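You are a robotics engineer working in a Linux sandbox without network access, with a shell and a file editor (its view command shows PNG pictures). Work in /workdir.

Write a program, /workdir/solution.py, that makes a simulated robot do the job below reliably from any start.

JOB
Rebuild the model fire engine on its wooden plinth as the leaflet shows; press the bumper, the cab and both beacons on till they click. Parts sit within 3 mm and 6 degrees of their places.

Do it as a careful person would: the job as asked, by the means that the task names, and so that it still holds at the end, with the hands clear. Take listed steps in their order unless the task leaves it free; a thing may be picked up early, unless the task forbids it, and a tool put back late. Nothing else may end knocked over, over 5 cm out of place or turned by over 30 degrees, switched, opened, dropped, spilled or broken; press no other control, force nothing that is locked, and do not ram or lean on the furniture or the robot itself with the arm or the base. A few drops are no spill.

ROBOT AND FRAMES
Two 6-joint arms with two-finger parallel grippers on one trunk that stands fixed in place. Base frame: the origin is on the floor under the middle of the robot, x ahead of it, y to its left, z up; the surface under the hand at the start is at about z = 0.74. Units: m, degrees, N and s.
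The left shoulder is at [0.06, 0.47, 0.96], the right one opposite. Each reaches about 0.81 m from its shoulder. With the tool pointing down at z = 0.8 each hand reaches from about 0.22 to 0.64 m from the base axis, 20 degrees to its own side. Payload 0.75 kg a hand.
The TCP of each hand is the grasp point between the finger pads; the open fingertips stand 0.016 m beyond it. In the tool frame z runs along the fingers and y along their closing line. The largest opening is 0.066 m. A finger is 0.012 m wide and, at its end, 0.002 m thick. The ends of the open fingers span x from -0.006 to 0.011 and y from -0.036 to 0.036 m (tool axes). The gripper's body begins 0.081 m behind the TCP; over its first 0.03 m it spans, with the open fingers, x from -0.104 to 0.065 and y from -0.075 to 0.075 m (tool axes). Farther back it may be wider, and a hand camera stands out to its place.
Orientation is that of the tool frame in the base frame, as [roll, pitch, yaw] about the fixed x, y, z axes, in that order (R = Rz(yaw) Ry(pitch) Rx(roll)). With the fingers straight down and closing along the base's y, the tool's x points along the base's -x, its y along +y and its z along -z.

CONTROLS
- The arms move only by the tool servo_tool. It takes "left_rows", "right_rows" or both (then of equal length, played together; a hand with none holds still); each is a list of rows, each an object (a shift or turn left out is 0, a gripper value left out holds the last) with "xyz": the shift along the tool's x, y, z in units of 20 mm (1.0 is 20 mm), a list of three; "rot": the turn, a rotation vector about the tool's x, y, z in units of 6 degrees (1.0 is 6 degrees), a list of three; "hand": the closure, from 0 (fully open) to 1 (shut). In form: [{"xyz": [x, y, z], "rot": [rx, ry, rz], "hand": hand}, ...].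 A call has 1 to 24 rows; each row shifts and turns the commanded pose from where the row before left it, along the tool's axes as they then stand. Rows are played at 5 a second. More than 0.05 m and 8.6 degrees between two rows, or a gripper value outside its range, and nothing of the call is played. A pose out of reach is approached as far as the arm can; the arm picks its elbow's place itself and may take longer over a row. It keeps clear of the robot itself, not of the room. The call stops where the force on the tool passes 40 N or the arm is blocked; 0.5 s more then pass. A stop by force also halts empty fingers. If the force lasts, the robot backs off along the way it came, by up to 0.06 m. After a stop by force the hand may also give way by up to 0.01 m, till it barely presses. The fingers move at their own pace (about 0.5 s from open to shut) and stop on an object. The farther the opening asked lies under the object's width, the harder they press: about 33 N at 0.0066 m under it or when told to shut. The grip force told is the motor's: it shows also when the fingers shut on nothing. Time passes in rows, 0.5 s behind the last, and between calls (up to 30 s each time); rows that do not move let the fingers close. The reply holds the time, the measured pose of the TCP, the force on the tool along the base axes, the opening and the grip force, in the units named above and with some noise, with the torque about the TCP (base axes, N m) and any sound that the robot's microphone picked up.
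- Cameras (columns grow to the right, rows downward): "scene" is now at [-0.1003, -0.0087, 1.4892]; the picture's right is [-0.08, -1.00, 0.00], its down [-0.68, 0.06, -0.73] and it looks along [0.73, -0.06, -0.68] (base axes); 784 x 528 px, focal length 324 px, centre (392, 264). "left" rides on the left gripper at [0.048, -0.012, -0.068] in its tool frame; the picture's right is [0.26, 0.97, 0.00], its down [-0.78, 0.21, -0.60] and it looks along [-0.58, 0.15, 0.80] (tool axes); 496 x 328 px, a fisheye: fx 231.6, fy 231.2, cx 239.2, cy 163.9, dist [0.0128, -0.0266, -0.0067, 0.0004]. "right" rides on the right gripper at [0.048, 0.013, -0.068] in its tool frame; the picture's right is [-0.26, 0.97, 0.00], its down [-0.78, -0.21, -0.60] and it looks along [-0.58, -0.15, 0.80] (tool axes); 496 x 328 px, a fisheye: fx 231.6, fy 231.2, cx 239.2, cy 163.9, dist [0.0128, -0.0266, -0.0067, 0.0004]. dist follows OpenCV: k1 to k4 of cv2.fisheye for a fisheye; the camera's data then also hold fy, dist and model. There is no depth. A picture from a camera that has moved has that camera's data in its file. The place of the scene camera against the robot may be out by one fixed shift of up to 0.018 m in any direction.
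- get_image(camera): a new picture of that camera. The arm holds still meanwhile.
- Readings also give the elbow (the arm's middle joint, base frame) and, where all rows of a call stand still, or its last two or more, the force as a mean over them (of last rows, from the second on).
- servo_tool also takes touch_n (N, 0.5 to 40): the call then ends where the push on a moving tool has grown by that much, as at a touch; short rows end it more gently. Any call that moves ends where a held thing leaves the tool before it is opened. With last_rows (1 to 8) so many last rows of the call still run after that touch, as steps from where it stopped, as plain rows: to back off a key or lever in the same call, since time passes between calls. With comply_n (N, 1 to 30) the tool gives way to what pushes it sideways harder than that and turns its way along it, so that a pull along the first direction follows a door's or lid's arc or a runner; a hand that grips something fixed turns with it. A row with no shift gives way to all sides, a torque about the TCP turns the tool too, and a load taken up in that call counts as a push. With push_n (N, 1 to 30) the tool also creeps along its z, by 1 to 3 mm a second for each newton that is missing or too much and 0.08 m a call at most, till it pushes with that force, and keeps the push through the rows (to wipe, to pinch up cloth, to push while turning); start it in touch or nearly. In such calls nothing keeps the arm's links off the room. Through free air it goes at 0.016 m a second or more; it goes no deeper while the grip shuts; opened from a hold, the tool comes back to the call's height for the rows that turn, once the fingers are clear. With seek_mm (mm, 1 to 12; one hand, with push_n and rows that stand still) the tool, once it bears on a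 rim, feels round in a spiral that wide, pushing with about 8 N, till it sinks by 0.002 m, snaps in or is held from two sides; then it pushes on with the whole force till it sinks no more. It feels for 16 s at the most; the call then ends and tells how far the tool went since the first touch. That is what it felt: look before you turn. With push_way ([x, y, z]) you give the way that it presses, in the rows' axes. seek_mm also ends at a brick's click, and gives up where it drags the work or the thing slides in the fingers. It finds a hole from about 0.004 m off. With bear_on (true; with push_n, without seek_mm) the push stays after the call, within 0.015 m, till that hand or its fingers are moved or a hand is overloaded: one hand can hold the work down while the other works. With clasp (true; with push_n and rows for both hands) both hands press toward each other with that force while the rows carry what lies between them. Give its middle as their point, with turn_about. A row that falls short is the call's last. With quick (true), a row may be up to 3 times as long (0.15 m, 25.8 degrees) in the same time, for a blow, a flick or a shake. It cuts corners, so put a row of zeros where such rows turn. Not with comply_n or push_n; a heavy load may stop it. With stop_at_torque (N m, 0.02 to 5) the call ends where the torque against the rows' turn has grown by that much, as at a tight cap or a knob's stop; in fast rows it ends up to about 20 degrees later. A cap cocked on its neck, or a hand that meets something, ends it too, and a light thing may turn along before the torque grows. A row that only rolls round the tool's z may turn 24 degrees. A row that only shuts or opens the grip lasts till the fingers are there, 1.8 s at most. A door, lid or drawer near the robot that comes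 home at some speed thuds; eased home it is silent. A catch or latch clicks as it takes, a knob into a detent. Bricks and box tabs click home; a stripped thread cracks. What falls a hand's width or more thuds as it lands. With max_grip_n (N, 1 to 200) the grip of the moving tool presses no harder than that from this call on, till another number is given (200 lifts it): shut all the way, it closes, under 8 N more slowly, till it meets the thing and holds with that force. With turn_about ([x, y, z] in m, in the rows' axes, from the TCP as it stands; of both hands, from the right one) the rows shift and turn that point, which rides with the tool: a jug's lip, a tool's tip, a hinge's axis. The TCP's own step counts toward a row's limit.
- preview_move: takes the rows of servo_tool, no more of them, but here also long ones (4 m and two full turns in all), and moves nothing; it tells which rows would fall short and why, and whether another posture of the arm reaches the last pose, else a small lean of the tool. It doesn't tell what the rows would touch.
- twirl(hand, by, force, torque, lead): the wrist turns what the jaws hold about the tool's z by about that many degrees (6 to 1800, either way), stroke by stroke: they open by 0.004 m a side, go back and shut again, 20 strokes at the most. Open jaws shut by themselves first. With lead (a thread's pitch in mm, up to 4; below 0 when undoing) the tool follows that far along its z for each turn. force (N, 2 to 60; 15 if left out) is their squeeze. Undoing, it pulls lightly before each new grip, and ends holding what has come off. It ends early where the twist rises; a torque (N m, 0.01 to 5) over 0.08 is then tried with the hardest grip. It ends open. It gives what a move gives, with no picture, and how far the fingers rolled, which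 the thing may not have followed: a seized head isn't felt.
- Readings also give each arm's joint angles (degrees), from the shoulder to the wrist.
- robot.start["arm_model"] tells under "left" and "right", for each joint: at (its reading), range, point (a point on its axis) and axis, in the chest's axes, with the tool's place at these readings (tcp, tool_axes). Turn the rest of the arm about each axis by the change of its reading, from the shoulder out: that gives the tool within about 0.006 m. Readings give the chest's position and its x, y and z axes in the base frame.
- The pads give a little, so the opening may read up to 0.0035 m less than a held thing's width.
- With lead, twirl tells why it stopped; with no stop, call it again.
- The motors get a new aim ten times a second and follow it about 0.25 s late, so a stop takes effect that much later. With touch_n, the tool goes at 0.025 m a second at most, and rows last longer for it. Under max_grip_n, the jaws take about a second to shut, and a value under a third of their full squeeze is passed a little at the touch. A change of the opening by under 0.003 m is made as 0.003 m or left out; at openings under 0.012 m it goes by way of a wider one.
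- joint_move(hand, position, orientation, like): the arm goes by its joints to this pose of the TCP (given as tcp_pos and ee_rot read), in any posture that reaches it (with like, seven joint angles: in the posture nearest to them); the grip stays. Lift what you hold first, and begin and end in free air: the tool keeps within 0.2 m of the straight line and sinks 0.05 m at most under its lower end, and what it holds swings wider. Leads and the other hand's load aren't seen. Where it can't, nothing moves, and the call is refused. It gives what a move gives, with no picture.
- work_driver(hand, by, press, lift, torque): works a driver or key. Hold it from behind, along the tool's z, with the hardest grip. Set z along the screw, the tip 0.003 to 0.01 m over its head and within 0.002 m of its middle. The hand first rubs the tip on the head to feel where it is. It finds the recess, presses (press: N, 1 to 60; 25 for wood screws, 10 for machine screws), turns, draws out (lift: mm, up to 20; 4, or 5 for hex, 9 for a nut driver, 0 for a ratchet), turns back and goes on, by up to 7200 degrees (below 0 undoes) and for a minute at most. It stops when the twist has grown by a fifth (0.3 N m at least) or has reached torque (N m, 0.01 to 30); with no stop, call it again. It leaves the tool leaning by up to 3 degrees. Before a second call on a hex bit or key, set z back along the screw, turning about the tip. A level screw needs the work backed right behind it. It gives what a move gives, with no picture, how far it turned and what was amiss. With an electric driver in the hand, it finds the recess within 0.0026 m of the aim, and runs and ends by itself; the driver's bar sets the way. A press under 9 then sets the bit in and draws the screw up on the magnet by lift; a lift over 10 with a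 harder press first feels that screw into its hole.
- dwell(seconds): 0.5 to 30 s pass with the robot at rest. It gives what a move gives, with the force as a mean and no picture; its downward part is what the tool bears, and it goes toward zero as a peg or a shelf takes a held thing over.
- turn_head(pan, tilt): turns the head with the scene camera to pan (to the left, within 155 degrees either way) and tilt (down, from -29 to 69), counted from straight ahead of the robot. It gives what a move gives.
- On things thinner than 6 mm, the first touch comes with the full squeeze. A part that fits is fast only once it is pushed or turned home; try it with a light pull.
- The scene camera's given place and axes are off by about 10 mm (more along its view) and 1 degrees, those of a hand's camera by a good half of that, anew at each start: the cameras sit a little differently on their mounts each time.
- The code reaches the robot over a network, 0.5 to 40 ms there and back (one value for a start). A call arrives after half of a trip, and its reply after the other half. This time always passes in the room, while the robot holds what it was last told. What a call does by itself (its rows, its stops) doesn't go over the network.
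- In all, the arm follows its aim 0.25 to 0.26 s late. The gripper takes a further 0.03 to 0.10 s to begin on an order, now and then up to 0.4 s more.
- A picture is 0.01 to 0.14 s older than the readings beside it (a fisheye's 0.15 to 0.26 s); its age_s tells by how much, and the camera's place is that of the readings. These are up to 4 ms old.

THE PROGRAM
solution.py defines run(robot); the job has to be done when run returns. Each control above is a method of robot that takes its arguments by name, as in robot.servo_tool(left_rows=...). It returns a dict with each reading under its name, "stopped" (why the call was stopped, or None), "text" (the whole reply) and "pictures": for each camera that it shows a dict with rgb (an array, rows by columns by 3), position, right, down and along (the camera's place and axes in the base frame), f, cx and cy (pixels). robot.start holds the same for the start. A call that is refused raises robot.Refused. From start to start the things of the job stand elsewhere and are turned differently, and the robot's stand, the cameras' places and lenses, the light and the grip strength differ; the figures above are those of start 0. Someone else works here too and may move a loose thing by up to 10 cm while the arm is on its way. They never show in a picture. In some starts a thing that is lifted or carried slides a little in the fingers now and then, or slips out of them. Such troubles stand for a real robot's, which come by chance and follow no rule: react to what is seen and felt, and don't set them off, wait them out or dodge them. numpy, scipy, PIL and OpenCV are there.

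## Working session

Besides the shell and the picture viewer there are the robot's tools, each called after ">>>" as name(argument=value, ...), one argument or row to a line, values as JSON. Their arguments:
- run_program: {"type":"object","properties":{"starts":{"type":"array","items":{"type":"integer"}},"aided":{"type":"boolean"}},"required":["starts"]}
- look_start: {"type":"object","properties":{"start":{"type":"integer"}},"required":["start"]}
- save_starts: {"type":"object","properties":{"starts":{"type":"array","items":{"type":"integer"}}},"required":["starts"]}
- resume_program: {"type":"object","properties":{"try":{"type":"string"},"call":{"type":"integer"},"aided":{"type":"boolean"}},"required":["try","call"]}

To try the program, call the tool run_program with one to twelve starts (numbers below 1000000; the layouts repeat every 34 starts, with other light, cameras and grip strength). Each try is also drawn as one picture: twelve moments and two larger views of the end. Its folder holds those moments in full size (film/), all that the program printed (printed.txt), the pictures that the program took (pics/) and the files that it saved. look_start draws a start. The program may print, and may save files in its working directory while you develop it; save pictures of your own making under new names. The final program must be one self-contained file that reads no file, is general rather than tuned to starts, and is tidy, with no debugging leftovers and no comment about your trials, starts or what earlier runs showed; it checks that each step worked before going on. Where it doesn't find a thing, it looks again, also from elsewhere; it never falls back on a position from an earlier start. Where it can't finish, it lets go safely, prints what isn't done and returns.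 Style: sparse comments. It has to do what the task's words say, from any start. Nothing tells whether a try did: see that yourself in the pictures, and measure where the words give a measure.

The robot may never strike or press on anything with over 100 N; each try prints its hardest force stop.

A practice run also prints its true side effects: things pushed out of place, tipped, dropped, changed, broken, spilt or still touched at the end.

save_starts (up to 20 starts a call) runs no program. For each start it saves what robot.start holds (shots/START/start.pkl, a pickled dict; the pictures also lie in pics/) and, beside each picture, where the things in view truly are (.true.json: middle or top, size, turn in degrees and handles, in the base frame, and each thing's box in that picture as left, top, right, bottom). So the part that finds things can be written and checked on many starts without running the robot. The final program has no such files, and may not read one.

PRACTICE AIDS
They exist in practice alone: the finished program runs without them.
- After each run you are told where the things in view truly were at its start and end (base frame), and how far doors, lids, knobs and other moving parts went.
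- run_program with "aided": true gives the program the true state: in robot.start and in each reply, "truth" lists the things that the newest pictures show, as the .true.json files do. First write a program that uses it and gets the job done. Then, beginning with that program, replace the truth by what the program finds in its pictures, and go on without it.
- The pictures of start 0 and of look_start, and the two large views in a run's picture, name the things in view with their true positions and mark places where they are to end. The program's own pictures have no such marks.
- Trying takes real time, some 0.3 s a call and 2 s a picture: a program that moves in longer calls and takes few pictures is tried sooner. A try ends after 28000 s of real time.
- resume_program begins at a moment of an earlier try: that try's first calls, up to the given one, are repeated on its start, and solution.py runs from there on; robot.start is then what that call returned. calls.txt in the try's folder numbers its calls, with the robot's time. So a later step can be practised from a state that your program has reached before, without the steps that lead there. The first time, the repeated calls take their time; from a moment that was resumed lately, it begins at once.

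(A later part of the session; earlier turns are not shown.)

```bash
cd /workdir; cat src/g_stray.py; cat src/k_look.py
```

```text
# Parts that have fallen onto the model

SIGHTS = unit(np.array([d for d in itertools.product(range(-2, 3), repeat=3) if 2 in np.abs(d)]))


@functools.cache
def all_aspects(shape, count=40):
    """The shape's surface from each of SIGHTS, in as many samples, with its middle as the origin."""
    rows = []
    for sight in SIGHTS:
        points, paints, normals, each = shape.surface(sight, 2 * count)
        i = np.linspace(0, len(points) - 1, count).astype(int)
        rows.append((points[i] - shape.middle, paints[i], normals[i], each * len(points) / count))
    return [np.array(column) for column in zip(*rows)]


def tumbled_scores(shape, turns, centres, views):
    """For many poses at once: the area that looks like the shape, less what doesn't."""
    points, paints, normals, areas = all_aspects(shape)
    scores = 0
    for pic in views:
        i = ((pic.T[:3, 3] - centres)[:, None] @ turns @ SIGHTS.T)[:, 0].argmax(1)
        looks = shining(paints[i], normals[i], -SIGHTS[i, None], turns[:, None, 2]) if MIRROR in paints else paints[i]
        evidence = evidence_at(pic, points[i] @ turns.transpose(0, 2, 1) + centres[:, None], looks) * (looks >= 0)
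        scores = scores + sharpness(pic, centres) * areas[i] * evidence.sum(1)
    return scores


def tumble(kind, views, spots, rng):
    """Throws the part at these spots in every attitude, and lets the best throws creep uphill. Gives their poses, best first."""
    shape = kind.shape
    arms = np.sqrt(shape.size @ shape.size - shape.size ** 2) / 2
    turns = Rotation.from_quat(rng.normal(size=(6000, 4))).as_matrix()
    centres = rng.choice(spots, len(turns)) + (turns @ (rng.uniform(-0.4, 0.4, (len(turns), 3, 1)) * shape.size[:, None]))[..., 0]
    scores = tumbled_scores(shape, turns, centres, views)
    for count, step in zip(np.geomspace(500, 60, 32).astype(int), np.geomspace(2 + shape.radius / 6, 0.7, 32)):
        best = np.argsort(-scores)[:count]
        moves = rng.normal(size=(count, 8, 6)) * step * (rng.random((count, 8, 6)) < 0.5) * np.arange(8)[:, None] / 5
        turned = turns[best, None] @ Rotation.from_rotvec((moves[..., 3:] / arms).reshape(-1, 3)).as_matrix().reshape(count, 8, 3, 3)
        shifted = centres[best, None] + moves[..., :3] @ turns[best].transpose(0, 2, 1)
        scores = tumbled_scores(shape, turned.reshape(-1, 3, 3), shifted.reshape(-1, 3), views).reshape(count, 8)
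        turns, centres, scores = (a[np.arange(count), scores.argmax(1)] for a in (turned, shifted, scores))
    return [pose(centres[i], turns[i]) @ pose(-shape.middle) for i in np.argsort(-scores)]


def find_fallen(scene, kind, pictures, near, reach):
    """The best fit of this part lying anyhow on the model, or against it, so near this spot; or None."""
    rng, shape = np.random.default_rng(len(pictures)), kind.shape
    spots = near + rng.uniform(-reach, reach, (200000, 3))
    spots = spots[spots[:, 2] > ground(spots)]
    gaps = np.min([thing.shape.distance(apply(inv(thing.T), spots), 20) for thing in scene.things if thing.kind], 0)
    spots = spots[(gaps > 1) & (gaps < 20)]
    if not len(spots):
        return None
    views = [scene.against(pic) for pic in best_views(pictures, spots[:200], 6)]
    worth = sum(sharpness(pic, spots) * evidence_at(pic, spots[:, None], kind.paints).max(1) for pic in views)
    starts, fits = [], []
    for T in tumble(kind, views, spots[np.argsort(-worth)[:200]], rng):
        if len(starts) < 10 and all(kind.differ(T, S) or np.linalg.norm(apply(T - S, shape.middle)) > 4 for S in starts):
            starts.append(T)
    for T in starts:
        fit = Thing(shape, T, kind)
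        fit.fallen, fit.pictures = True, [view.whole for view in views[:3]]
        for reaches in ((5, 3), (3, 2)):
            fit.T, _, fit.share = scene.fit(fit, views, spread(2, 200 / shape.radius), reaches=reaches)
        (fit.score,), (fit.area,) = colour_score(shape, [fit.T], views)
        fit.red = red_match(shape, fit.T, views)
        note("      try", fit.centre.round(1), fit.T[2, :3], fit.T[:2, 0], "score %.0f area %.0f share %.2f red %.2f gap %.1f" % (fit.score, fit.area, fit.share, fit.red, scene.gap(shape, fit.T)))
        if -2.5 < scene.gap(shape, fit.T) < 3:
            fits.append(fit)
    return champion(fits, max(fit.area for fit in fits)) if fits else None


# Looking round

# Views of the left half of the table: the spot looked at, the distance, the heading and the tilt.
SURVEY = [(-120, 370, 215, 0, 10), (40, 400, 215, 20, 15), (250, 400, 230, 0, 42), (270, 270, 240, -20, 45),
          (130, 300, 200, -30, 25), (90, 90, 260, -45, 25), (-60, 10, 230, -70, 35), (-110, 170, 200, -100, 10),
          (20, 210, 200, -60, 15), (-20, 300, 190, -40, 30)]
TALLEST = 62.0


class Bench:
    """The two arms and what they have seen."""

    def __init__(self, robot):
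        self.robot, self.scene = robot, Scene()
        self.arms = [Arm(robot, side, pose(), self.scene) for side in ("left", "right")]
        self.built, self.clues, self.examined = {}, [], []

    @property
    def loose(self):
        placed = [*self.built.values(), *(arm.load.thing for arm in self.arms if arm.load)]
        return [thing for thing in self.scene.things if thing.kind and thing not in placed]

    def lose(self, thing, near):
        self.scene.things.remove(thing)
        self.clues.append(np.r_[near[:2], 0])

    def look(self, arm, but=None):
        """A new picture. Parts that it shows to have left their places are forgotten."""
        pic = arm.appraise(arm.look())
        for thing in self.loose:
            if thing is not but and thing.gone(pic):
                note("   GONE", thing.kind.name, thing.centre, pic.n)
                self.lose(thing, thing.centre)
        return pic

    def note_strays(self, pic, near):
        """Takes anything unknown on the board near this spot for a clue, once."""
        for cells in blobs([self.scene.unexplained(pic)]):
            cells = cells[cells[:, 2] > 0]
            if len(cells) > 40 and np.linalg.norm(cells - near, axis=1).min() < 110 and all(
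                    np.linalg.norm(cells - spot, axis=1).min() > 10 for spot in self.examined):
                note("   STRAY", cells.mean(0), len(cells), pic.n)
                self.examined.append(cells[len(cells) // 2])
                self.clues.append(self.examined[-1])

    def get_bearings(self):
        """Takes the arms out of the head's view, and finds the board and what stands round it."""
        for arm in self.arms:
            arm.jump(inverse(arm.shoulder, raised(arm.reading, max(1000 - arm.reading[2, 3], 5)))[0])
            count = int(np.linalg.norm(offset(forward(arm.shoulder, arm.home), arm.reading)[:3]) / 30) + 2
            arm.parked = arm.play(np.linspace(arm.q, arm.home, count) - sag(arm.home))
        for pan, tilt in ((-4, 52), (10, 45), (-20, 45), (0, 62)):
            self.robot.turn_head(pan=pan, tilt=tilt)
            self.robot.dwell(seconds=0.5)
            self.overview = Picture(self.robot.get_image(camera="scene")["pictures"]["scene"])
            board = find_board(self.overview)
            if board is not None:
                break
        else:
            raise Defeat("the work board isn't in sight")
        for arm in self.arms:
            arm.cal = Calibration(arm.shoulder, arm.mount, inv(board))
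        self.overview.T = inv(fit_board(self.overview, board)) @ self.overview.told
        self.easel, self.scene.midline = Thing(EASEL, find_easel(self.overview)), inv(board)[1, 3]
        self.scene.things += [self.easel, Thing(WALL, pose()), Thing(FOOT, inv(board))]

    def park(self, but=None):
        for arm in self.arms:
            if arm is not but and not arm.parked:
                arm.travel(arm.tool_at(arm.home))
                arm.parked = True

    def survey(self):
        """Pictures of the whole table. They also tell how each arm truly stands and where its fingers are."""
        everything, self.scene.floor = [], TALLEST
        for arm in self.arms:
            self.park(but=arm)
            arm.grip(OPEN)
            pictures = []
            for x, y, distance, heading, tilt in SURVEY:
                _, tool = arm.vantage(np.array([x, arm.outward * y, 0]), distance, lambda headings, tilts: (
                    wrap(headings - arm.outward * heading * DEG) / 0.5) ** 2 + ((tilts - tilt * DEG) / 0.2) ** 2)
                if tool is not None and arm.route(arm.tool, tool):
                    arm.travel(tool)
                    pictures.append(arm.look())
            if arm.cal.sightings < 3:
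                raise Defeat("the %s camera can't make out the board" % arm.side)
            arm.grip(20)
            arm.fit_fingers(pictures[-4:] + [arm.look()])
            arm.grip(OPEN)
            pictures = [pic for pic in pictures if pic.sure or pic.sightings >= 3]
            for pic in pictures:
                arm.mask_fingers(pic)
            arm.appraise(*pictures)
            everything += pictures
        self.scene.floor = TABLE
        prior = spread(np.array([15, 15, 0.1]), np.array([0.1, 0.1, 4]))
        self.easel.T = self.scene.fit(self.easel, everything + [self.overview], prior, reaches=(9, 7, 5, 3, 2))[0]
        return everything

    def view(self, target, distance, tilt, earlier=(), floor=TABLE, across=(0, 0, 0)):
        """A new picture of the target, across this direction and unlike the earlier ones; None if no hand gets there."""
        def wish(headings, tilts):
            sight = np.c_[np.cos(headings) * np.sin(tilts), np.sin(headings) * np.sin(tilts), -np.cos(tilts)]
            return ((tilts - tilt * DEG) / 0.25) ** 2 + 12 * (sight @ across) ** 2 + sum(
                4 * np.exp(4 * (sight @ unit(target - pic.T[:3, 3]) - 1)) for pic in earlier)

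        self.scene.floor = floor
        try:
            ways = [(*arm.vantage(target, distance, wish), arm) for arm in self.arms]
            _, tool, arm = min(ways, key=lambda way: way[0] + 2 * way[2].parked + 5 * bool(way[2].load))
            if tool is None:
                return None
            self.park(but=arm)
            arm.travel(tool)
        except Trouble:
            return None
        finally:
            self.scene.floor = TABLE
        return self.look(arm)

    def salvage(self, kinds, along):
        """Looks from all round for parts that have fallen onto the model, this far along it."""
        spot, pictures = self.scene.top(apply(self.built["chassis"].T, (along, 0, 0))), []
        floor = max(apply(thing.T, thing.shape.corners)[:, 2].max() for thing in self.built.values()) + 35
        for tilt in (10, 40, 40, 40):
            pictures += filter(None, [self.view(spot, 190, tilt, pictures, floor)])
        for kind in kinds if pictures else ():
            thing, closer = find_fallen(self.scene, kind, pictures, spot, 130), []
            note("   SALVAGE", kind.name, [p.n for p in pictures], thing and (thing.centre, thing.T[2, :3], thing.merit, thing.lead))
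            if not thing or thing.merit < 0.6:
                continue
            with self.scene.sharing([thing]):
                for tilt in (20, 45, 45, 45):
                    closer += filter(None, [self.view(thing.centre, max(115, kind.shape.radius + 50), tilt, closer, across=thing.length / 2)])
            thing = find_fallen(self.scene, kind, pictures + closer, thing.centre, kind.shape.radius + 10)
            note("   SALVAGE closer", kind.name, [p.n for p in closer], thing and (thing.centre, thing.T[2, :3], thing.merit, thing.lead))
            if thing and thing.merit > 0.9:
                self.scene.things.append(thing)

    def find(self, kinds, pictures=()):
        """Looks round, first where the clues lead, till a part of each of these kinds is made out beyond doubt."""
        looked = [spot for i, spot in enumerate(self.clues) if all(np.linalg.norm(spot - other) > 80 for other in self.clues[:i])]
        pictures = [*pictures, *filter(None, [self.view(spot, 220, 15, floor=TALLEST) for spot in looked])]

        def weights(xy):
            def round_about(spot, radius):
                return np.exp(-((xy - spot[:2]) ** 2).sum(-1) / radius ** 2)

            weight = np.where((xy[..., 0] < 340) & (np.abs(xy[..., 1]) < 480), 1.0, 0.1)
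            weight *= 0.02 + sum(round_about(spot, 140) for spot in self.clues)
            return weight * np.prod([1 - 0.9 * round_about(spot, 50) for spot in looked], 0)

        def sights(thing, distance=200, central=0.95):
            return [pic for pic in pictures if np.linalg.norm(pic.T[:3, 3] - thing.centre) < distance
                    and pic.shows(pic.project(thing.centre)) and pic.T[:3, 2] @ unit(thing.centre - pic.T[:3, 3]) > central]

        # Where along the model to look for what stays missing, by the turns that are left then.
        salvages = {14: -130, 12: 130, 10: 0} if self.built else {}
        for x, y, _ in (apply(inv(self.built["chassis"].T), clue) for clue in self.clues):
            if abs(x) < 240 and abs(y) < 110:
                salvages[23] = np.clip(x, -150, 150)
        for turns_left in range(24, -1, -1):
            found = self.scene.detect(kinds, pictures)
            # A part that was moved between the pictures shows only in the latest ones.
            if not found and len(pictures) > 4 and (found := self.scene.detect(kinds, pictures[-4:], 1.1)):
                pictures = pictures[-4:]
            if turns_left in salvages and self.scene.missing(kinds):
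                self.salvage(self.scene.missing(kinds), salvages[turns_left])
            doubtful = [thing for thing in found if len(sights(thing)) < 3 * thing.doubtful + (thing.lead < 0.08)
                        or len(sights(thing, 350, 0.7)) < 3]
            missing, sure = self.scene.missing(kinds), set(self.scene.things) - set(doubtful)
            note("find", len(pictures), "missing", [k.name for k in missing], [(t.kind.name, t.centre.round(), round(t.merit, 2), round(t.lead, 2)) for t in doubtful])
            if not turns_left or not missing and not doubtful:
                break
            views = [self.view(thing.centre, max(125, thing.shape.radius + 70), 42, sights(thing), across=thing.length)
                     for thing in sorted(doubtful, key=lambda thing: thing.centre[1])]
            if missing:
                target = self.scene.unseen(pictures, weights)
                earlier = [pic for pic in pictures if pic.shows(pic.project(target))][-2:]
                views.append(self.view(target, 200, 15, earlier, TALLEST))
                looked.append(target)
                note("   looked at", target)
            elif not any(views):
                break
            pictures = pictures[-34:] if sure <= set(self.scene.things) else []
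            pictures += filter(None, views)
            self.scene.things = [thing for thing in self.scene.things if thing not in doubtful]
        self.clues = []
```

```bash
cd /workdir; cat src/m_job.py
```

```text
# The job

# Where to try in turn when a part comes to stand on its pins' tips, in units of its play.
PECKS = np.array([(0, 0), (0, 0), (1, 0), (-1, 0), (0, 1), (0, -1), (1.3, 1.3), (-1.3, -1.3), (1.3, -1.3), (-1.3, 1.3),
                  (2.4, 0), (-2.4, 0), (0, 2.4), (0, -2.4)])


def squared(place, grasp, share=1.0):
    """Where a part at this place in the hand comes to lie when the jaws have closed on it and turned it square."""
    middle = apply(grasp, PAD)
    face = np.eye(3)[np.abs(grasp[:3, 1]).argmax()]
    axis = place[:3, :3] @ face * np.sign(face @ grasp[:3, 1])
    R = turn(share * unit(np.cross(axis, [0, 1, 0])) * np.arccos(min(axis[1], 1))) @ place[:3, :3]
    return pose(apply(place, middle) * [1, 0, 1], R) @ pose(-middle)


class Builder(Bench):
    def look_round(self):
        self.get_bearings()
        pictures = self.survey()
        self.find([CHASSIS], pictures)
        if not self.loose:
            raise Defeat("the chassis can't be found")
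        self.built["chassis"], = self.loose
        self.find(PARTS, pictures)

    def build(self):
        tries, shunned = Counter(), {name: [] for name, *_ in STEPS}
        for _ in range(3):
            while step := next((step for step in STEPS if step[0] not in self.built), None):
                tries[step[0]] += 1
                if tries[step[0]] > 12:
                    raise Defeat("the %s won't go on" % step[0])
                try:
                    self.transfer(step, shunned[step[0]])
                except Trouble as trouble:
                    note("TROUBLE", step[0], trouble)
                    self.recover(step)
                    self.review([step[2]])
            if self.review([name for name, *_ in STEPS]):
                return
        raise Defeat("parts keep coming off")

    def review(self, names):
        """Inspects those of these parts that are only set on; any that has come off is loose again."""
        for name, kind, *_ in STEPS:
            if name in names and name in self.built and not kind.press and kind is not INTERIOR:
                thing = self.built.pop(name)
                if self.inspect(thing):
                    self.built[name] = thing
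        return all(name in self.built for name in names)

    def seat(self, step):
        return self.built[step[2]].T @ pose(step[3])

    def at_hand(self, kind):
        """The loose parts of this kind, once all that is in doubt has been looked into."""
        for _ in range(3):
            if self.clues or self.scene.missing([kind] * PARTS.count(kind)):
                self.find(PARTS)
            if things := [thing for thing in self.loose if thing.kind is kind]:
                return things
        raise Defeat("the %s is nowhere to be seen" % kind.name)

    def transfer(self, step, shunned):
        """Takes the part to its seat, or to where it can be taken better."""
        things = self.at_hand(step[1])
        seat = reachable_seat(self.arms, self.scene, things[0], self.seat(step))
        if seat is None:
            raise Defeat("the %s's seat is out of reach" % step[0])
        plans = [(plan_transfer(self.arms, self.scene, thing, seat, shunned, direct=thing.lead > 0.1 or not ground(thing.centre)), thing)
                 for thing in things if not thing.fallen]
        if not any(plan for plan, _ in plans):
            plans = [(plan_fetch(self.arms, self.scene, thing, shunned), thing) for thing in things]
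        plan, thing = min(plans, key=lambda pair: pair[0].cost if pair[0] else np.inf)
        if plan is None:
            for arm in self.arms:
                arm.stretch()
            self.lose(thing, thing.centre)
            raise Trouble("no hand gets at the %s" % step[0])
        arm, thing.T = plan.arm, thing.T @ plan.spin
        note("PLAN", step[0], arm.side, "cost %.1f width %.1f opening %.1f" % (plan.cost, plan.width, plan.opening), thing.centre, "->", plan.goal is not None and plan.goal[:3, 3], plan.final, (thing.T @ plan.grasp)[:3, 2])
        shunned.append((arm, thing.T @ plan.grasp))
        self.park(but=arm)
        self.pick(thing, plan)
        shunned.pop()
        astray = offset(arm.load.place, inv(plan.grasp))
        note("   astray", fmt(astray), apply(arm.load.place @ plan.grasp, PAD) - PAD)
        if plan.goal is None or np.linalg.norm(astray[3:]) > 6 * DEG or np.linalg.norm(apply(arm.load.place @ plan.grasp, PAD) - PAD) > 3:
            plan = (plan_transfer(self.arms, self.scene, thing, seat, holder=arm, direct=plan.final)
                    or plan_laying(self.arms, self.scene, arm))
            note("   onward", plan and (plan.cost, plan.goal[2, :3], (plan.goal @ plan.grasp)[:3, 2]))
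            if plan is None:
                raise Trouble("there is no room to set the %s down" % step[0])
        if plan.final:
            self.insert(arm, step, plan.goal)
        else:
            self.set_down(arm, plan.goal)

    def recover(self, step):
        """Draws the hands up, and sets down what they still hold."""
        for arm, attempt in itertools.product(self.arms, range(4)):
            if arm.load and (arm.width < 1.2 or attempt == 3):
                self.lose(arm.load.thing, arm.tool[:3, 3])
                arm.load = None
            if arm.parked or attempt and not arm.load and arm.width > OPEN - 4:
                continue
            with contextlib.suppress(Trouble):
                if arm.room(arm.tool) < 15:
                    arm.glide([backed(arm.tool, 35)], pace=12)
                if not arm.load:
                    arm.grip(OPEN)
                    continue
                self.in_hand(arm, arm.look())
                plan = attempt < 2 and (plan_transfer(self.arms, self.scene, arm.load.thing, self.seat(step), holder=arm, direct=False)
                                        or plan_laying(self.arms, self.scene, arm))
                self.set_down(arm, plan.goal if plan else arm.load.origin)

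    def locate(self, thing, pic, shift=2.0, angle=3.0, reaches=(3, 2)):
        """Refits a loose part with a new picture; the older ones count only if they agree."""
        alone = self.scene.fit(thing, [pic], rest_prior(thing, shift, angle), reaches=reaches)[0]
        moved = np.abs(apply(alone, thing.shape.corners) - apply(thing.T, thing.shape.corners)).max() > 2 and not thing.kind.round
        thing.pictures = [pic] if moved else thing.pictures[-3:] + [pic]
        return self.scene.refit(thing, thing.pictures, rest_prior(thing, shift, angle), reaches)

    def sight(self, arm, thing):
        """Looks at a loose part again, and fits it by its outline and by its colours. Gives the picture and the likeness."""
        pic = self.look(arm, thing)
        self.locate(thing, pic, 3, 4, (6, 4, 3, 2))
        first = self.scene.likeness(thing, pic), thing.T, thing.pictures
        thing.T, thing.pictures = climb(thing.shape, thing.T, [self.scene.view_of(thing, pic)]), []
        self.locate(thing, pic, 3, 4, (6, 4, 3, 2))
        if (likeness := self.scene.likeness(thing, pic)) < first[0] + 0.1:
            likeness, thing.T, thing.pictures = first
        note("   likeness %.2f" % likeness, thing.T is not first[1] and "CLIMBED")
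        return pic, likeness

    def pick(self, thing, plan):
        arm = plan.arm

        def hold(dz=0.0):
            return backed(thing.T @ plan.grasp, dz)

        tips = apply(hold(), [(x, y * plan.opening / 2, 16) for x in (-1.1, 8.9) for y in (-1, 1)])
        clear = max(apply(thing.T, thing.shape.corners)[:, 2].max() - tips[:, 2].min(), 4) + 3
        if arm.width < OPEN - 4:
            arm.grip(OPEN)
        arm.travel(hold(max(clear + 28, TALLEST - tips[:, 2].min())))
        pic, likeness = self.sight(arm, thing)
        if likeness < 0.6:
            self.lose(thing, thing.centre)
            raise Trouble("the %s isn't where it was" % thing.kind.name)
        self.note_strays(pic, thing.centre)
        if self.clues:
            raise Trouble("things have been moved")
        if arm.strain(hold()) == np.inf or self.scene.hand_gap(hold(), plan.opening, [thing]) < -0.5:
            raise Trouble("the %s lies otherwise than thought" % thing.kind.name)
        arm.grip(plan.opening)
        arm.glide([hold(clear + 6)])
        arm.settle(hold(clear + 2), within=1.0)
        self.locate(thing, arm.look())
        for dz in np.arange(clear - 2, 1, -4):
            arm.step(hold(dz))
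            if np.linalg.norm(arm.miss(hold(dz))[:2]) > 1.5:
                arm.settle(hold(dz), within=1.0, tries=3)
        arm.settle(hold(), within=0.8)
        if arm.miss(hold())[2] > 3.5:
            raise Trouble("the fingers don't get down round the %s" % thing.kind.name)
        arm.relax()
        if np.linalg.norm(arm.miss(hold())) > 1.8:
            arm.settle(hold(), within=0.8)
        closing = arm.tool
        arm.grip(0, max_grip_n=25)
        note("   gripped", arm.width, arm.reply[arm.side + "_grasp_force"])
        if arm.width < 1.2 or abs(arm.width - plan.width) > 3 + 0.5 * plan.width * (plan.goal is None):
            arm.grip(plan.opening)
            self.lose(thing, thing.centre)
            raise Trouble("the grip on the %s missed" % thing.kind.name)
        arm.lower(closing, PAD, 1)
        pic = arm.look()
        place = inv(arm.tool) @ thing.T
        place[1, 3] -= apply(place @ plan.grasp, PAD)[1]
        fits = []
        for share in (0, 0.33, 0.67, 1) if plan.goal is None else [0 if thing.kind.round else 1]:
            thing.T = arm.tool @ squared(place, plan.grasp, share)
            doubt = (1.5, 4) if plan.goal is None else (np.array([0.7, 0.7, 0.2]), np.array([0.5, 0.5, 1]))
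            fits.append((self.scene.refit(thing, [pic], spread(*doubt), (4, 3, 2)), thing.T))
        share, thing.T = max(fits, key=lambda fit: fit[0])
        arm.load, thing.pictures = Load(thing, inv(arm.tool) @ thing.T, arm.width, pic.seen_from(arm.mount)), []
        note("   held", pic.n, fmt(offset(arm.load.place, place)), "%.2f" % share)
        arm.glide([raised(arm.tool, 25)], pace=12)
        if plan.goal is None:
            self.in_hand(arm, arm.look())

    def in_hand(self, arm, pic):
        arm.load.thing.T = arm.tool @ arm.load.place
        arm.load.follow(pic.seen_from(arm.mount, pic.free & ~self.scene.hidden(arm.load.thing, pic)), -arm.tool[2, :3])
        arm.load.thing.T = arm.tool @ arm.load.place

    def set_down(self, arm, goal):
        load = arm.load
        arm.travel(raised(goal, 18) @ inv(load.place))
        self.in_hand(arm, arm.look())
        for dz in (9, 5, 2.5):
            arm.settle(raised(goal, dz) @ inv(load.place), within=2, tries=3)
        for dz in (1, 0, -1, -2):
            arm.step(raised(goal, dz) @ inv(load.place), learn=False)
            if apply(arm.tool @ load.place, load.thing.shape.corners)[:, 2].min() < 0.4:
                break
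        load.thing.T = resting(load.thing.shape, arm.tool @ load.place)
        self.release(arm)
        if load.thing.fallen or load.thing.doubtful or goal[2, 2] < 0.999 or self.sight(arm, load.thing)[1] < 1.1:
            self.lose(load.thing, load.thing.centre)

    def release(self, arm):
        """Opens as far as there is room, and draws back."""
        arm.relax()
        tool, thing = arm.tool, arm.load.thing
        margin = next((m for m in (16, 11, 7) if self.scene.hand_gap(tool, min(arm.width + m, OPEN), [thing], 3) > 1.5), 4)
        arm.load = None
        arm.grip(min(arm.width + margin, OPEN))
        for dz in np.arange(3, apply(thing.T, thing.shape.corners)[:, 2].max() - tool[2, 3] + 22, 4):
            arm.step(backed(tool, dz))
        arm.glide([backed(arm.tool, 30)], pace=12)
        arm.grip(OPEN)

    def watch(self, step, arm):
        """Refits the held part, the chassis and this step's carrier with a new picture."""
        pic, chassis, carrier = arm.look(), self.built["chassis"], self.built[step[2]]
        if arm.load:
            self.in_hand(arm, pic)
            pic = pic.seen_from(pic.T, pic.free & ~grown(pic.covered(arm.load.thing.shape.solids, arm.load.thing.T), 3))
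        chassis.pictures = chassis.pictures[-1:] + [pic]
        T, _, share = self.scene.fit(chassis, chassis.pictures, rest_prior(chassis, 1.0, 0.4), reaches=(4, 3, 2), most=700)
        note("   watch chassis", fmt(offset(T, chassis.T)), "%.2f" % share)
        shift = T @ inv(chassis.T)
        for thing in self.built.values():
            thing.T = T if thing is chassis else shift @ thing.T
        if carrier is not chassis:
            T, _, share = self.scene.fit(carrier, [pic], spread(np.array([0.5, 0.5, 0.1]), np.array([0.1, 0.1, 0.4])), reaches=(3, 2), most=500)
            note("   watch carrier", fmt(offset(T, carrier.T)), "%.2f" % share)
            carrier.T = T

    def insert(self, arm, step, goal):
        """Sets the held part on its pins, lets go, and presses it home if it clicks."""
        thing, twist = arm.load.thing, inv(self.seat(step)) @ goal
        arm.sounds, self.built["chassis"].pictures = "", []
        arm.travel(raised(goal, thing.kind.mouths[0] + 22) @ inv(arm.load.place))
        self.watch(step, arm)
        with self.steadying(self.built[step[2]], arm):
            self.peck(arm, step, twist)
            thing.T = self.seat(step) @ max(thing.kind.spins, key=lambda spin: np.trace(spin.T @ twist))
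            if thing.kind is BEACON:  # fingertips would slide off its dome
                arm.press(arm.load.place[:3, 3], thing.T[:3, 3])
            self.release(arm)
        if not (thing.kind.press and arm.clicked) and not self.inspect(thing, [T for T in thing.kind.mistakes if T[0, 0] < -0.9]):
            raise Trouble("the %s doesn't sit" % step[0])
        if thing.kind.press and not arm.clicked:
            self.press_home(thing)
        self.built[step[0]] = thing

    def peck(self, arm, step, twist):
        """Lowers the held part gently, here and there if need be, till it slides onto its pins."""
        load, kind = arm.load, step[1]
        mouths, low_enough = kind.mouths, 2.0 if self.built[step[2]].kind.tail else 0.5

        def aim(aside=(0, 0)):
            return nudge(self.seat(step) @ twist, np.r_[aside, 0, 0, 0, 0]) @ inv(load.place)

        for aside in PECKS * kind.play:
            if arm.strain(aim()) == np.inf or self.scene.hand_gap(aim(), load.width, [load.thing]) < -1.5:
                raise Trouble("the %s sits badly in the hand" % step[0])
            place = load.place
            arm.settle(raised(aim(aside), mouths[0] + 4), place[:3, 3], within=0.8, tries=6)
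            self.watch(step, arm)
            if np.linalg.norm(apply(load.place - place, kind.shape.middle)) > 2.5:  # to be seen better from higher up
                load.place, mouths = place, kind.mouths
                arm.glide([raised(aim(aside), mouths[0] + 22)], pace=12)
                self.watch(step, arm)
                continue
            for mouth, floor in zip(mouths, [*np.add(mouths[1:], 3.5), low_enough]):
                if (height := arm.thread(aim(aside), load.place[:3, 3], mouth, floor)) > floor:
                    break
            if height < (2.8 if kind.shape.size[0] > 80 else min(mouths[-1], 7.3) - 2.2):
                return
            mouths = kind.mouths if height > mouths[-1] + 3 else mouths[-1:]
            arm.relax()
        raise Trouble("the %s doesn't find its pins" % step[0])

    @contextlib.contextmanager
    def steadying(self, carrier, busy):
        """Rests the other hand's fingertips on the tail of a part that would tip under the busy hand's push."""
        arm, found = next(arm for arm in self.arms if arm is not busy), None
        if carrier.kind.tail and arm.outward * (apply(carrier.T, carrier.kind.tail) - busy.tool[:3, 3])[1] > 0:
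            tools, tips = touches(apply(carrier.T, carrier.kind.tail))
            apart = np.linalg.norm((tools - busy.tool)[:, :3] @ [0, 0, -130, 1], axis=1)
            with self.scene.sharing(busy.hand):
                found = cheapest(touch_strains(arm, tools) + (np.maximum(320 - apart, 0) / 25) ** 2, lambda i: (
                    0 if self.scene.hand_gap(tools[i], 0, [carrier]) > 6 else np.inf, 0), 400)
        if found is None:
            yield
            return
        touch, tip = tools[found[0]], tips[found[0]]
        note("   STEADY", touch[:3, 2], "%.1f" % found[1], apart[found[0]])
        try:
            with self.scene.sharing(busy.hand):
                self.approach(arm, touch, tip)
            arm.lower(raised(touch, 1), tip, 0)
            arm.relax()
            note("   steady at", arm.miss(touch, tip))
            with self.scene.sharing(arm.hand):
                yield
        finally:
            with self.scene.sharing(busy.hand):
                if not arm.parked:
                    arm.glide([raised(arm.tool, 25)], pace=12)
                self.park(but=busy)
                arm.grip(OPEN)

    def approach(self, arm, touch, tip):
        """Brings the closed fingertips to just over where they are to touch."""
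        arm.grip(0)
        arm.travel(raised(touch, 16))
        arm.look()
        for dz in (8, 4):
            arm.settle(raised(touch, dz), tip, within=0.6)

    def judge(self, thing, pic, mistakes):
        """How much better a picture suits a part on its seat than off it, how surely it is there, and its best place off the seat."""
        seat, shape, fits = thing.T, thing.shape, []
        lifts = [pose((0, 0, 0.8)), pose((0, 0, 7.3))] + [pose((0, 0, 4), ry(s / shape.size[0])) for s in (10, -10) if shape.size[0] > 80]
        for k, start in enumerate([*lifts, *mistakes]):
            thing.T = seat @ start
            T, _, share = self.scene.fit(thing, [pic], spread(np.array([0.4, 0.4, 0.9]), 1), reaches=(3, 2))
            seated = k < len(lifts) and apply(T - seat, shape.corners)[:, 2].max() < 3.4
            fits.append((share + red_match(shape, T, [pic]) + self.scene.favours(pic, thing, T, fits[0][2] if fits else T), seated, T))
        thing.T = seat
        on, off = (max((fit for fit in fits if fit[1] == seated), key=lambda fit: fit[0], default=(fits[0][0] - 1, seated, seat))
                   for seated in (True, False))
        note("   SITS", thing.kind.name, pic.n, fmt(offset(on[2], seat)), "lead %.2f there %.2f" % (on[0] - off[0], self.scene.favours(pic, thing, on[2])))
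        return on[0] - off[0], self.scene.favours(pic, thing, (on if on[0] > off[0] else off)[2]), off[2]

    def inspect(self, thing, mistakes=()):
        """Whether a part, seen from the side, is down on its seat. In doubt it is looked at from elsewhere too."""
        pictures, verdicts, lead, there = [], [], 0, 0
        while len(pictures) < 3 and (lead < 0.25 or there < 0):
            if not (pic := self.view(thing.centre, max(110, thing.shape.radius + 30), 48, pictures, across=thing.length)):
                break
            pictures.append(pic)
            verdicts.append(self.judge(thing, pic, mistakes))
            lead, there = np.mean([verdict[:2] for verdict in verdicts], 0)
        if there < -0.05:
            self.lose(thing, thing.centre)
        elif lead < -0.2:
            thing.T = min(verdicts, key=lambda verdict: verdict[0])[2]
        return there >= -0.05 and lead >= -0.2

    def press_home(self, thing):
        """Presses on the part with closed fingertips till it clicks."""
        spot = apply(thing.T, thing.kind.press)
        tools, tips = touches(spot)
        costs, arm = min(((touch_strains(arm, tools), arm) for arm in self.arms), key=lambda option: option[0].min() + option[1].parked)
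        for _ in range(6):
            found = cheapest(costs, lambda i: (0.3 * max(4 - self.scene.hand_gap(tools[i], 0, [thing], 4), 0) ** 2, 0), 400)
            if found is None:
                break
            touch, tip = tools[found[0]], tips[found[0]]
            note("   PRESS", thing.kind.name, touch[:3, 2], touch[:3, 0], "%.1f" % found[1])
            costs += np.abs(tools - touch)[:, :3, :3].max((1, 2)) < 0.6
            self.park(but=arm)
            self.approach(arm, touch, tip)
            arm.sounds = ""
            for dz in (2, 0, -1):
                arm.step(raised(touch, dz), tip, learn=False)
            arm.press(tip, spot)
            arm.glide([raised(touch, 25)], pace=12)
            arm.grip(OPEN)
            if arm.clicked:
                return
            if not self.inspect(thing):
                raise Trouble("the %s came off under the fingers" % thing.kind.name)
        print("No click was heard from the %s." % thing.kind.name)


def run(robot):
    builder = Builder(robot)
    try:
        builder.look_round()
        builder.build()
    except (Trouble, Defeat) as trouble:
        print("Stopped: %s. Not done: %s." % (trouble, ", ".join(name for name, *_ in STEPS if name not in builder.built)))
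    with contextlib.suppress(Trouble):
        builder.park()
```

```bash
cd /workdir; cat src/g_scene.py
```

```text
# What is known of the table

class Thing:
    def __init__(self, shape, T, kind=None):
        self.shape, self.T, self.kind = shape, T, kind
        self.pictures, self.merit, self.lead, self.fallen = [], 2.0, 1.0, False

    @property
    def centre(self):
        return apply(self.T, self.shape.middle)

    @property
    def doubtful(self):
        return self.merit < 1.2 or self.lead < 0.15

    def gone(self, pic):
        """Whether the picture shows the bare table where it is thought to lie."""
        if apply(self.T, self.shape.corners)[:, 2].min() > 3 or sharpness(pic, self.centre) < 0.25:
            return False
        evidence = evidence_at(pic, apply(self.T, self.shape.aspect(self.T, pic.T[:3, 3], 200)[0]), ANY)
        return (evidence < -0.5).sum() > max(0.25 * len(evidence), 0.45 * np.count_nonzero(evidence))

    @property
    def length(self):
        """The direction of its longer side, or nothing for a round thing."""
        return self.T[:3, self.shape.size[:2].argmax()] * (np.ptp(self.shape.size[:2]) > 1)


class Scene:
    def __init__(self):
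        self.board = Thing(Shape([block(MAT, *BOARD, (TABLE, 0))], 2), pose())
        self.things, self.midline, self.floor = [self.board], 0.0, TABLE

    @contextlib.contextmanager
    def sharing(self, things):
        """Counts these things in for a while."""
        self.things += things
        try:
            yield
        finally:
            self.things = [thing for thing in self.things if thing not in things]

    def gap(self, shape, T, skip=(), within=12.0):
        """How far the shape at T is from the table and all on it, told up to 'within'."""
        best = min(apply(T, shape.corners)[:, 2].min() - self.floor, within)
        centre = apply(T, shape.middle)
        for thing in self.things:
            if thing not in skip and np.linalg.norm(thing.centre - centre) < thing.shape.radius + shape.radius + best:
                best = min(best, gap_between(shape, T, thing.shape, thing.T, within))
        return best

    def hand_gap(self, tool, opening, skip=(), within=12.0):
        fingers = min(self.gap(FINGER, T, skip, within) for T in finger_poses(tool, opening))
        return min(fingers, self.gap(BODY, tool, skip, within + 4) - 4)

    def blocks(self, eye, target):
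        """Whether anything but what lies at the target stands in the line of sight."""
        end = target + 12 * unit(eye - target)
        return any(thing.shape.hides(apply(inv(thing.T), eye), apply(inv(thing.T), [end]))[0]
                   for thing in self.things[1:] if np.linalg.norm(thing.centre - target) > 5)

    def screens(self, thing, eye):
        """The things that may stand between the eye and this one."""
        sight, out = thing.centre - eye, []
        for other in self.things[1:]:
            t = np.clip((other.centre - eye) @ sight / (sight @ sight), 0, 1)
            if other is not thing and np.linalg.norm(eye + t * sight - other.centre) < other.shape.radius + thing.shape.radius:
                out.append((other.shape, other.T))
        return out

    def hidden(self, thing, pic):
        """Where in the picture other things stand before this one."""
        mask, eye = pic.covered(thing.shape.solids, thing.T), pic.T[:3, 3]
        rays = pic.ray(pic.pixels[mask]) @ pic.T[:3, :3].T
        own, *others = (shape.cast(apply(inv(T), eye), rays @ T[:3, :3])[0]
                        for shape, T in [(thing.shape, thing.T), *self.screens(thing, eye)])
        mask[mask] = np.isfinite(own) & (np.min([own, *others], 0) < own - 1)
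        return grown(mask, 3)

    def fit(self, thing, pictures, prior, **options):
        views = [(pic, np.eye(4), self.screens(thing, pic.T[:3, 3])) for pic in pictures]
        return fit_shape(thing.shape, thing.T, views, prior, **options)

    def refit(self, thing, pictures, prior, reaches=(3, 2), stride=2.5):
        """Moves the thing to its best fit, also trying from places beside it. Gives the share of its outline that is met."""
        T, _, share = self.fit(thing, pictures, prior, reaches=reaches)
        for _ in range(3):
            tries = []
            for axis, sign in itertools.product(np.argsort(np.abs(T[2, :3]))[:2], (1, -1)):
                thing.T = T @ pose(sign * stride * np.eye(3)[axis])
                for reach in ((4, 3), (2,)):
                    thing.T, _, met = self.fit(thing, pictures, prior, reaches=reach)
                tries.append((met, thing.T))
            met, best = max(tries, key=lambda pair: pair[0])
            if met < np.clip(0.8, share + 0.07, share + 0.25):
                break
            share, T = met, best
        thing.T = T
        return share

    def unexplained(self, pic, skip=()):
        """The picture without the things that are known."""
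        free = pic.free
        for thing in self.things[1:]:
            if thing not in skip:
                free = free & ~grown(pic.covered(thing.shape.solids, thing.T), 4 if thing.kind else 9)
        view = pic.seen_from(pic.T, free)
        view.whole = pic
        return view

    def view_of(self, thing, pic):
        return (self.against if thing.fallen else self.unexplained)(pic, [thing])

    def likeness(self, thing, pic):
        """How well a picture bears out that the thing lies where it is thought to."""
        (score,), (area,) = colour_score(thing.shape, [thing.T], [self.view_of(thing, pic)])
        return score / max(area, 1) + self.fit(thing, [pic], spread(0.01, 0.01), reaches=(2,))[2]

    def cast(self, eye, rays, things):
        """Depth and paint where these rays meet these things, each given as (shape, pose), or else the table."""
        depths, paints = np.full(len(rays), np.inf), np.full(len(rays), TOP)
        for shape, T in things:
            depth, paint, normal = shape.cast(apply(inv(T), eye), rays @ T[:3, :3])
            paint = shining(paint, normal, rays @ T[:3, :3], T[2, :3])
            depths, paints = np.minimum(depth, depths), np.where(depth < depths, paint, paints)
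        return depths, paints

    def top(self, spot):
        """The highest point of what stands at this spot."""
        return spot + UP * (300 - self.cast(spot + UP * 300, -UP[None], [(thing.shape, thing.T) for thing in self.things])[0][0])

    def against(self, pic, skip=()):
        """The picture with the depth of what is known, and evidence that tells each paint from the one that should be there."""
        view, expected = self.unexplained(pic, [thing for thing in self.things if thing.kind]), np.full(pic.free.shape, TOP)
        view.depth = np.zeros(pic.free.shape, np.float32)
        view.depth[view.free], expected[view.free] = self.cast(pic.T[:3, 3], pic.ray(pic.pixels[view.free]) @ pic.T[:3, :3].T, [
            (thing.shape, thing.T) for thing in self.things if thing not in skip])
        colour = (tints(pic) - pic.mat).astype(np.float32)
        logs = np.log([likelihood(paint, colour) + 0.3 for paint in LOOKS])
        usual = np.max([np.where(grown((expected == paint) | (expected == MIRROR), 2), logs[paint], -9) for paint in LOOKS], 0)
        view.evidence = np.tanh((np.dstack([*logs[:ANY], logs[:ANY].max(0)]) - usual[..., None]) / 3)
        return view

    def favours(self, pic, thing, A, B=None):
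        """From -1 to 1, how much better the picture's colours suit the thing at A than at B, or than its absence."""
        places = [T for T in (A, B) if T is not None]
        cover = np.any([pic.covered(thing.shape.solids, T) for T in places], 0) & pic.free
        uv, eye = pic.pixels[cover][thinned(cover.sum(), 1500)], pic.T[:3, 3]
        rays = pic.ray(uv) @ pic.T[:3, :3].T
        others = [(other.shape, other.T) for other in self.things if other is not thing]
        a, b = (self.cast(eye, rays, others + [(thing.shape, T)] * (T is not None))[1] for T in (A, B))
        i = np.flatnonzero((a != b) & (np.minimum(a, b) >= 0))
        colour = sample(tints(pic), uv) - pic.mat
        logs = np.log([likelihood(paint, colour) + 0.3 for paint in LOOKS])
        return np.tanh((logs[a[i], i] - logs[b[i], i]) / 3).sum() / (len(i) + 10)

    def unseen(self, pictures, weights):
        """Where to look next: at what lies unexplained, else at the table that has been seen least."""
        cells, evidence, seen = plan_view([self.unexplained(pic) for pic in pictures])
        need = weights(cells[..., :2]) * (np.maximum(1 - seen / 0.4, 0) + 60 * (evidence > 0.25))
        for thing in self.things[1:]:
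            need *= thing.shape.distance(apply(inv(thing.T), cells.reshape(-1, 3)), 9).reshape(need.shape) > 8
        need = blur(need, 30 / CELL)
        return cells.reshape(-1, 3)[need.argmax()]

    def weigh(self, kind, peaks, views):
        """A loose part fitted from each of these poses, and from those that it is easily taken for."""
        pictures, fits = [view.whole for view in views], []
        starts = [climb(kind.shape, resting(kind.shape, T), views) for T in peaks]
        starts += [T @ mistake for T in [T for T in starts if T[2, 2] > 0.9][:1] for mistake in kind.mistakes]
        for T in starts:
            fit = Thing(kind.shape, None, kind)
            for reaches in ((5, 3), (3, 2)):
                fit.T = resting(kind.shape, T)
                T, _, fit.share = self.fit(fit, pictures, rest_prior(fit, 3, 8), reaches=reaches)
            (fit.score,), (fit.area,) = colour_score(kind.shape, [T], views)
            fit.T, fit.pictures, fit.red = T, pictures, red_match(kind.shape, T, views)
            fits.append(fit)
        return fits

    def explain(self, kinds, cells, views):
        """The best fit of each kind that may be what lies on these cells."""
        centre, size, _ = cv2.minAreaRect(cells[:, :2].astype(np.float32))
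        views = best_views(views, cells[thinned(len(cells), 50)], 4 + (max(size) > 150) * 2)
        hues = sum(np.maximum(evidence_at(pic, cells[:, None], np.arange(ANY)), 0).sum(0) for pic in views)
        peaks = {}
        for kind in kinds:
            length = kind.shape.size.max()
            if 0.3 * max(size) < length < 2.2 * max(size) + 10 and hues[kind.paints].max() > 0.5 * hues.max():
                peaks[kind] = search(kind, views, np.array(centre), min(8 + abs(max(size) - length) / 2, 60))
        least = max([0.62 * found[0][0] for found in peaks.values()] + [10])
        fits = [self.weigh(kind, [T for score, T in found[:16] if score > least], views) for kind, found in peaks.items()]
        return [champion(some, max(fit.area for fit in sum(fits, []))) for some in fits if some]

    def missing(self, kinds):
        return list((Counter(kinds) - Counter(thing.kind for thing in self.things)).elements())

    def detect(self, kinds, pictures, least=0.8):
        """Finds the missing parts of these kinds among what lies unexplained in the pictures, and adds them."""
        kinds, found, known = self.missing(kinds), [], {}
        views = [self.unexplained(pic) for pic in pictures if kinds]
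        while kinds and views:
            patches = blobs(views)
            worth, fits = np.zeros((len(patches), len(kinds))), {}
            for i, cells in enumerate(patches):
                key = (*np.rint(cells.mean(0) / 2), len(cells) // 8)
                if key not in known:
                    known[key] = self.explain(set(kinds), cells, views)
                for fit, (j, kind) in itertools.product(known[key], enumerate(kinds)):
                    if fit.kind is kind and fit.merit > least and self.gap(fit.shape, fit.T, within=1) > -6:
                        worth[i, j], fits[i, j] = (fit.merit - 0.6) * fit.score ** 0.15, fit
            chosen = [fits[pair] for pair in zip(*linear_sum_assignment(-worth)) if pair in fits]
            if not chosen:
                break
            bar = min(max(fit.merit for fit in chosen) - 0.15, 1.25)
            for fit in sorted(chosen, key=lambda fit: -fit.score):
                if fit.merit >= bar and all(gap_between(fit.shape, fit.T, other.shape, other.T, 1) > -2 for other in found):
                    self.things.append(fit)
                    found.append(fit)
                    kinds.remove(fit.kind)
                    for view in views:
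                        view.free = view.free & ~grown(view.covered(fit.shape.solids, fit.T), 4)
                elif fit.merit >= bar:
                    fit.merit = 0
        return found


def champion(fits, area):
    """The best of a part's fits to a patch of this area. Its lead tells by how much it beats those in other poses."""
    most, ratings = max(fit.score for fit in fits), {}
    for fit in fits:
        outline = fit.share - 0.07 * (fit.T[2, 2] < 0.7) - 0.03 * (fit.T[2, 2] < -0.7)
        fit.merit = fit.score / max(area, 1) + outline
        ratings[fit] = fit.score / max(fit.area, most, 1) + outline + 0.6 * fit.red
    best = max(fits, key=ratings.get)
    best.lead = min((ratings[best] - ratings[fit] for fit in fits if fit.kind.differ(fit.T, best.T)), default=1)
    return best


def resting(shape, T):
    """The pose in which a thing with T's lower face lies there: flat, or across the board's edge."""
    R, centre = tilt_to(T[:3, :3] @ upper_side(T)) @ T[:3, :3], apply(T, shape.middle)
    beyond = np.abs(centre[:2]) - BOARD
    tips = [np.eye(3)]
    if -1 < beyond.max() < shape.radius:
        away = unit(np.maximum(beyond, 0) if beyond.min() > 0 else np.eye(2)[beyond.argmax()]) * np.sign(centre[:2])
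        tips = [turn(np.cross(UP, [*away, 0]) * a * DEG) for a in range(30)]
    points = (shape.probes - shape.middle) @ np.swapaxes(np.array(tips) @ R, 1, 2)
    out = (np.abs(points[..., :2] + centre[:2]) - BOARD).max(2)
    heights = (np.clip(-8 * out, TABLE, 0) - points[..., 2]).max(1)
    k = np.argmin(heights + 0.002 * np.arange(len(tips)))
    return pose([*centre[:2], heights[k]], tips[k] @ R) @ pose(-shape.middle)


def rest_prior(thing, shift, angle):
    """How a thing at rest can be off: freely along the table, hardly at all in height and tilt."""
    beyond = (np.abs(thing.centre[:2]) - BOARD).max()
    if thing.fallen or np.abs(thing.T[2, :3]).max() < 0.9998 or abs(beyond) < 4:
        return spread(np.array([shift, shift, 1.0]), np.array([2.5, 2.5, angle]))
    return spread(np.array([shift, shift, 0.1]), np.array([0.1, 0.1, angle]))


def gap_between(a, A, b, B, within):
    relative = inv(B) @ A
    return min(b.distance(apply(relative, a.probes), within).min(), a.distance(apply(inv(relative), b.probes), within).min())


def find_board(pic):
    """The board's pose in the base frame, roughly, from the head's picture."""
    step, top = 4.0, 748.0
    x, y = np.meshgrid(np.arange(-100, 1000, step), np.arange(-800, 800, step))
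    bright = blur(pic.rgb, 1.0).sum(2) > 1.5 * np.median(pic.rgb.sum(2)[pic.green]) if pic.green.any() else pic.green
    merit = np.where(pic.green, 1, np.where(bright, -0.7, 0)).astype(np.float32) * pic.free
    found = []
    for yaw in np.arange(-20, 20.1, 0.5) * DEG:
        cells = sample(merit, pic.project(np.stack([x, y, np.full_like(x, top)], 2) @ rz(yaw).T))
        cover = cv2.blur(cells, tuple(int(n) for n in 2 * BOARD / step), borderType=cv2.BORDER_CONSTANT)
        best = cover > cover.max() - 0.002
        found.append((cover.max(), pose(rz(yaw) @ [x[best].mean(), y[best].mean(), top], rz(yaw))))
    cover, T = max(found, key=lambda pair: pair[0])
    return T if cover > 0.35 else None


def fit_board(pic, T):
    """Refines the board's pose by its outline, allowing for the play of the head camera's mount."""
    lever = np.eye(6)
    lever[:3, 3:] = np.cross(np.eye(3), T[:3, 3] - pic.T[:3, 3]).T
    doubt = lever @ np.linalg.inv(spread(12, 1.2)) @ lever.T + np.linalg.inv(spread(np.array([40, 40, 0.1]), np.array([0.01, 0.01, 5])))
    return fit_shape(Scene().board.shape, T, [(pic, np.eye(4), [])], np.linalg.inv(doubt), (10, 7, 5, 3, 2, 2), most=500)[0]


def find_easel(pic):
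    """The pose of the leaflet's stand, by its print."""
    grey = np.log(pic.rgb.sum(2) + 30)
    printed = np.minimum(blur(np.abs(blur(grey, 0.6) - blur(grey, 2)), 2) / 0.025, 1)
    v, u = (a.ravel() for a in np.meshgrid(np.linspace(-0.09, 1.09, 14), np.linspace(-1.14, 1.14, 20)))
    weights = np.where((np.abs(u) < 1) & (np.abs(v - 0.5) < 0.5), 1, np.where(v > 0, -2, -0.5))
    sheet = np.c_[v * SHEET[0], u * SHEET[1], v * SHEET[2]]
    feet = np.array(list(itertools.product(np.arange(170, 420, 6), np.arange(-250, 250, 6), [TABLE])))
    found = []
    for yaw in np.arange(-24, 25, 3) * DEG:
        scores = sample(printed, pic.project(sheet @ rz(yaw).T + feet[:, None])) @ weights
        found.append((scores.max(), pose(feet[scores.argmax()], rz(yaw))))
    return max(found, key=lambda pair: pair[0])[1]
```

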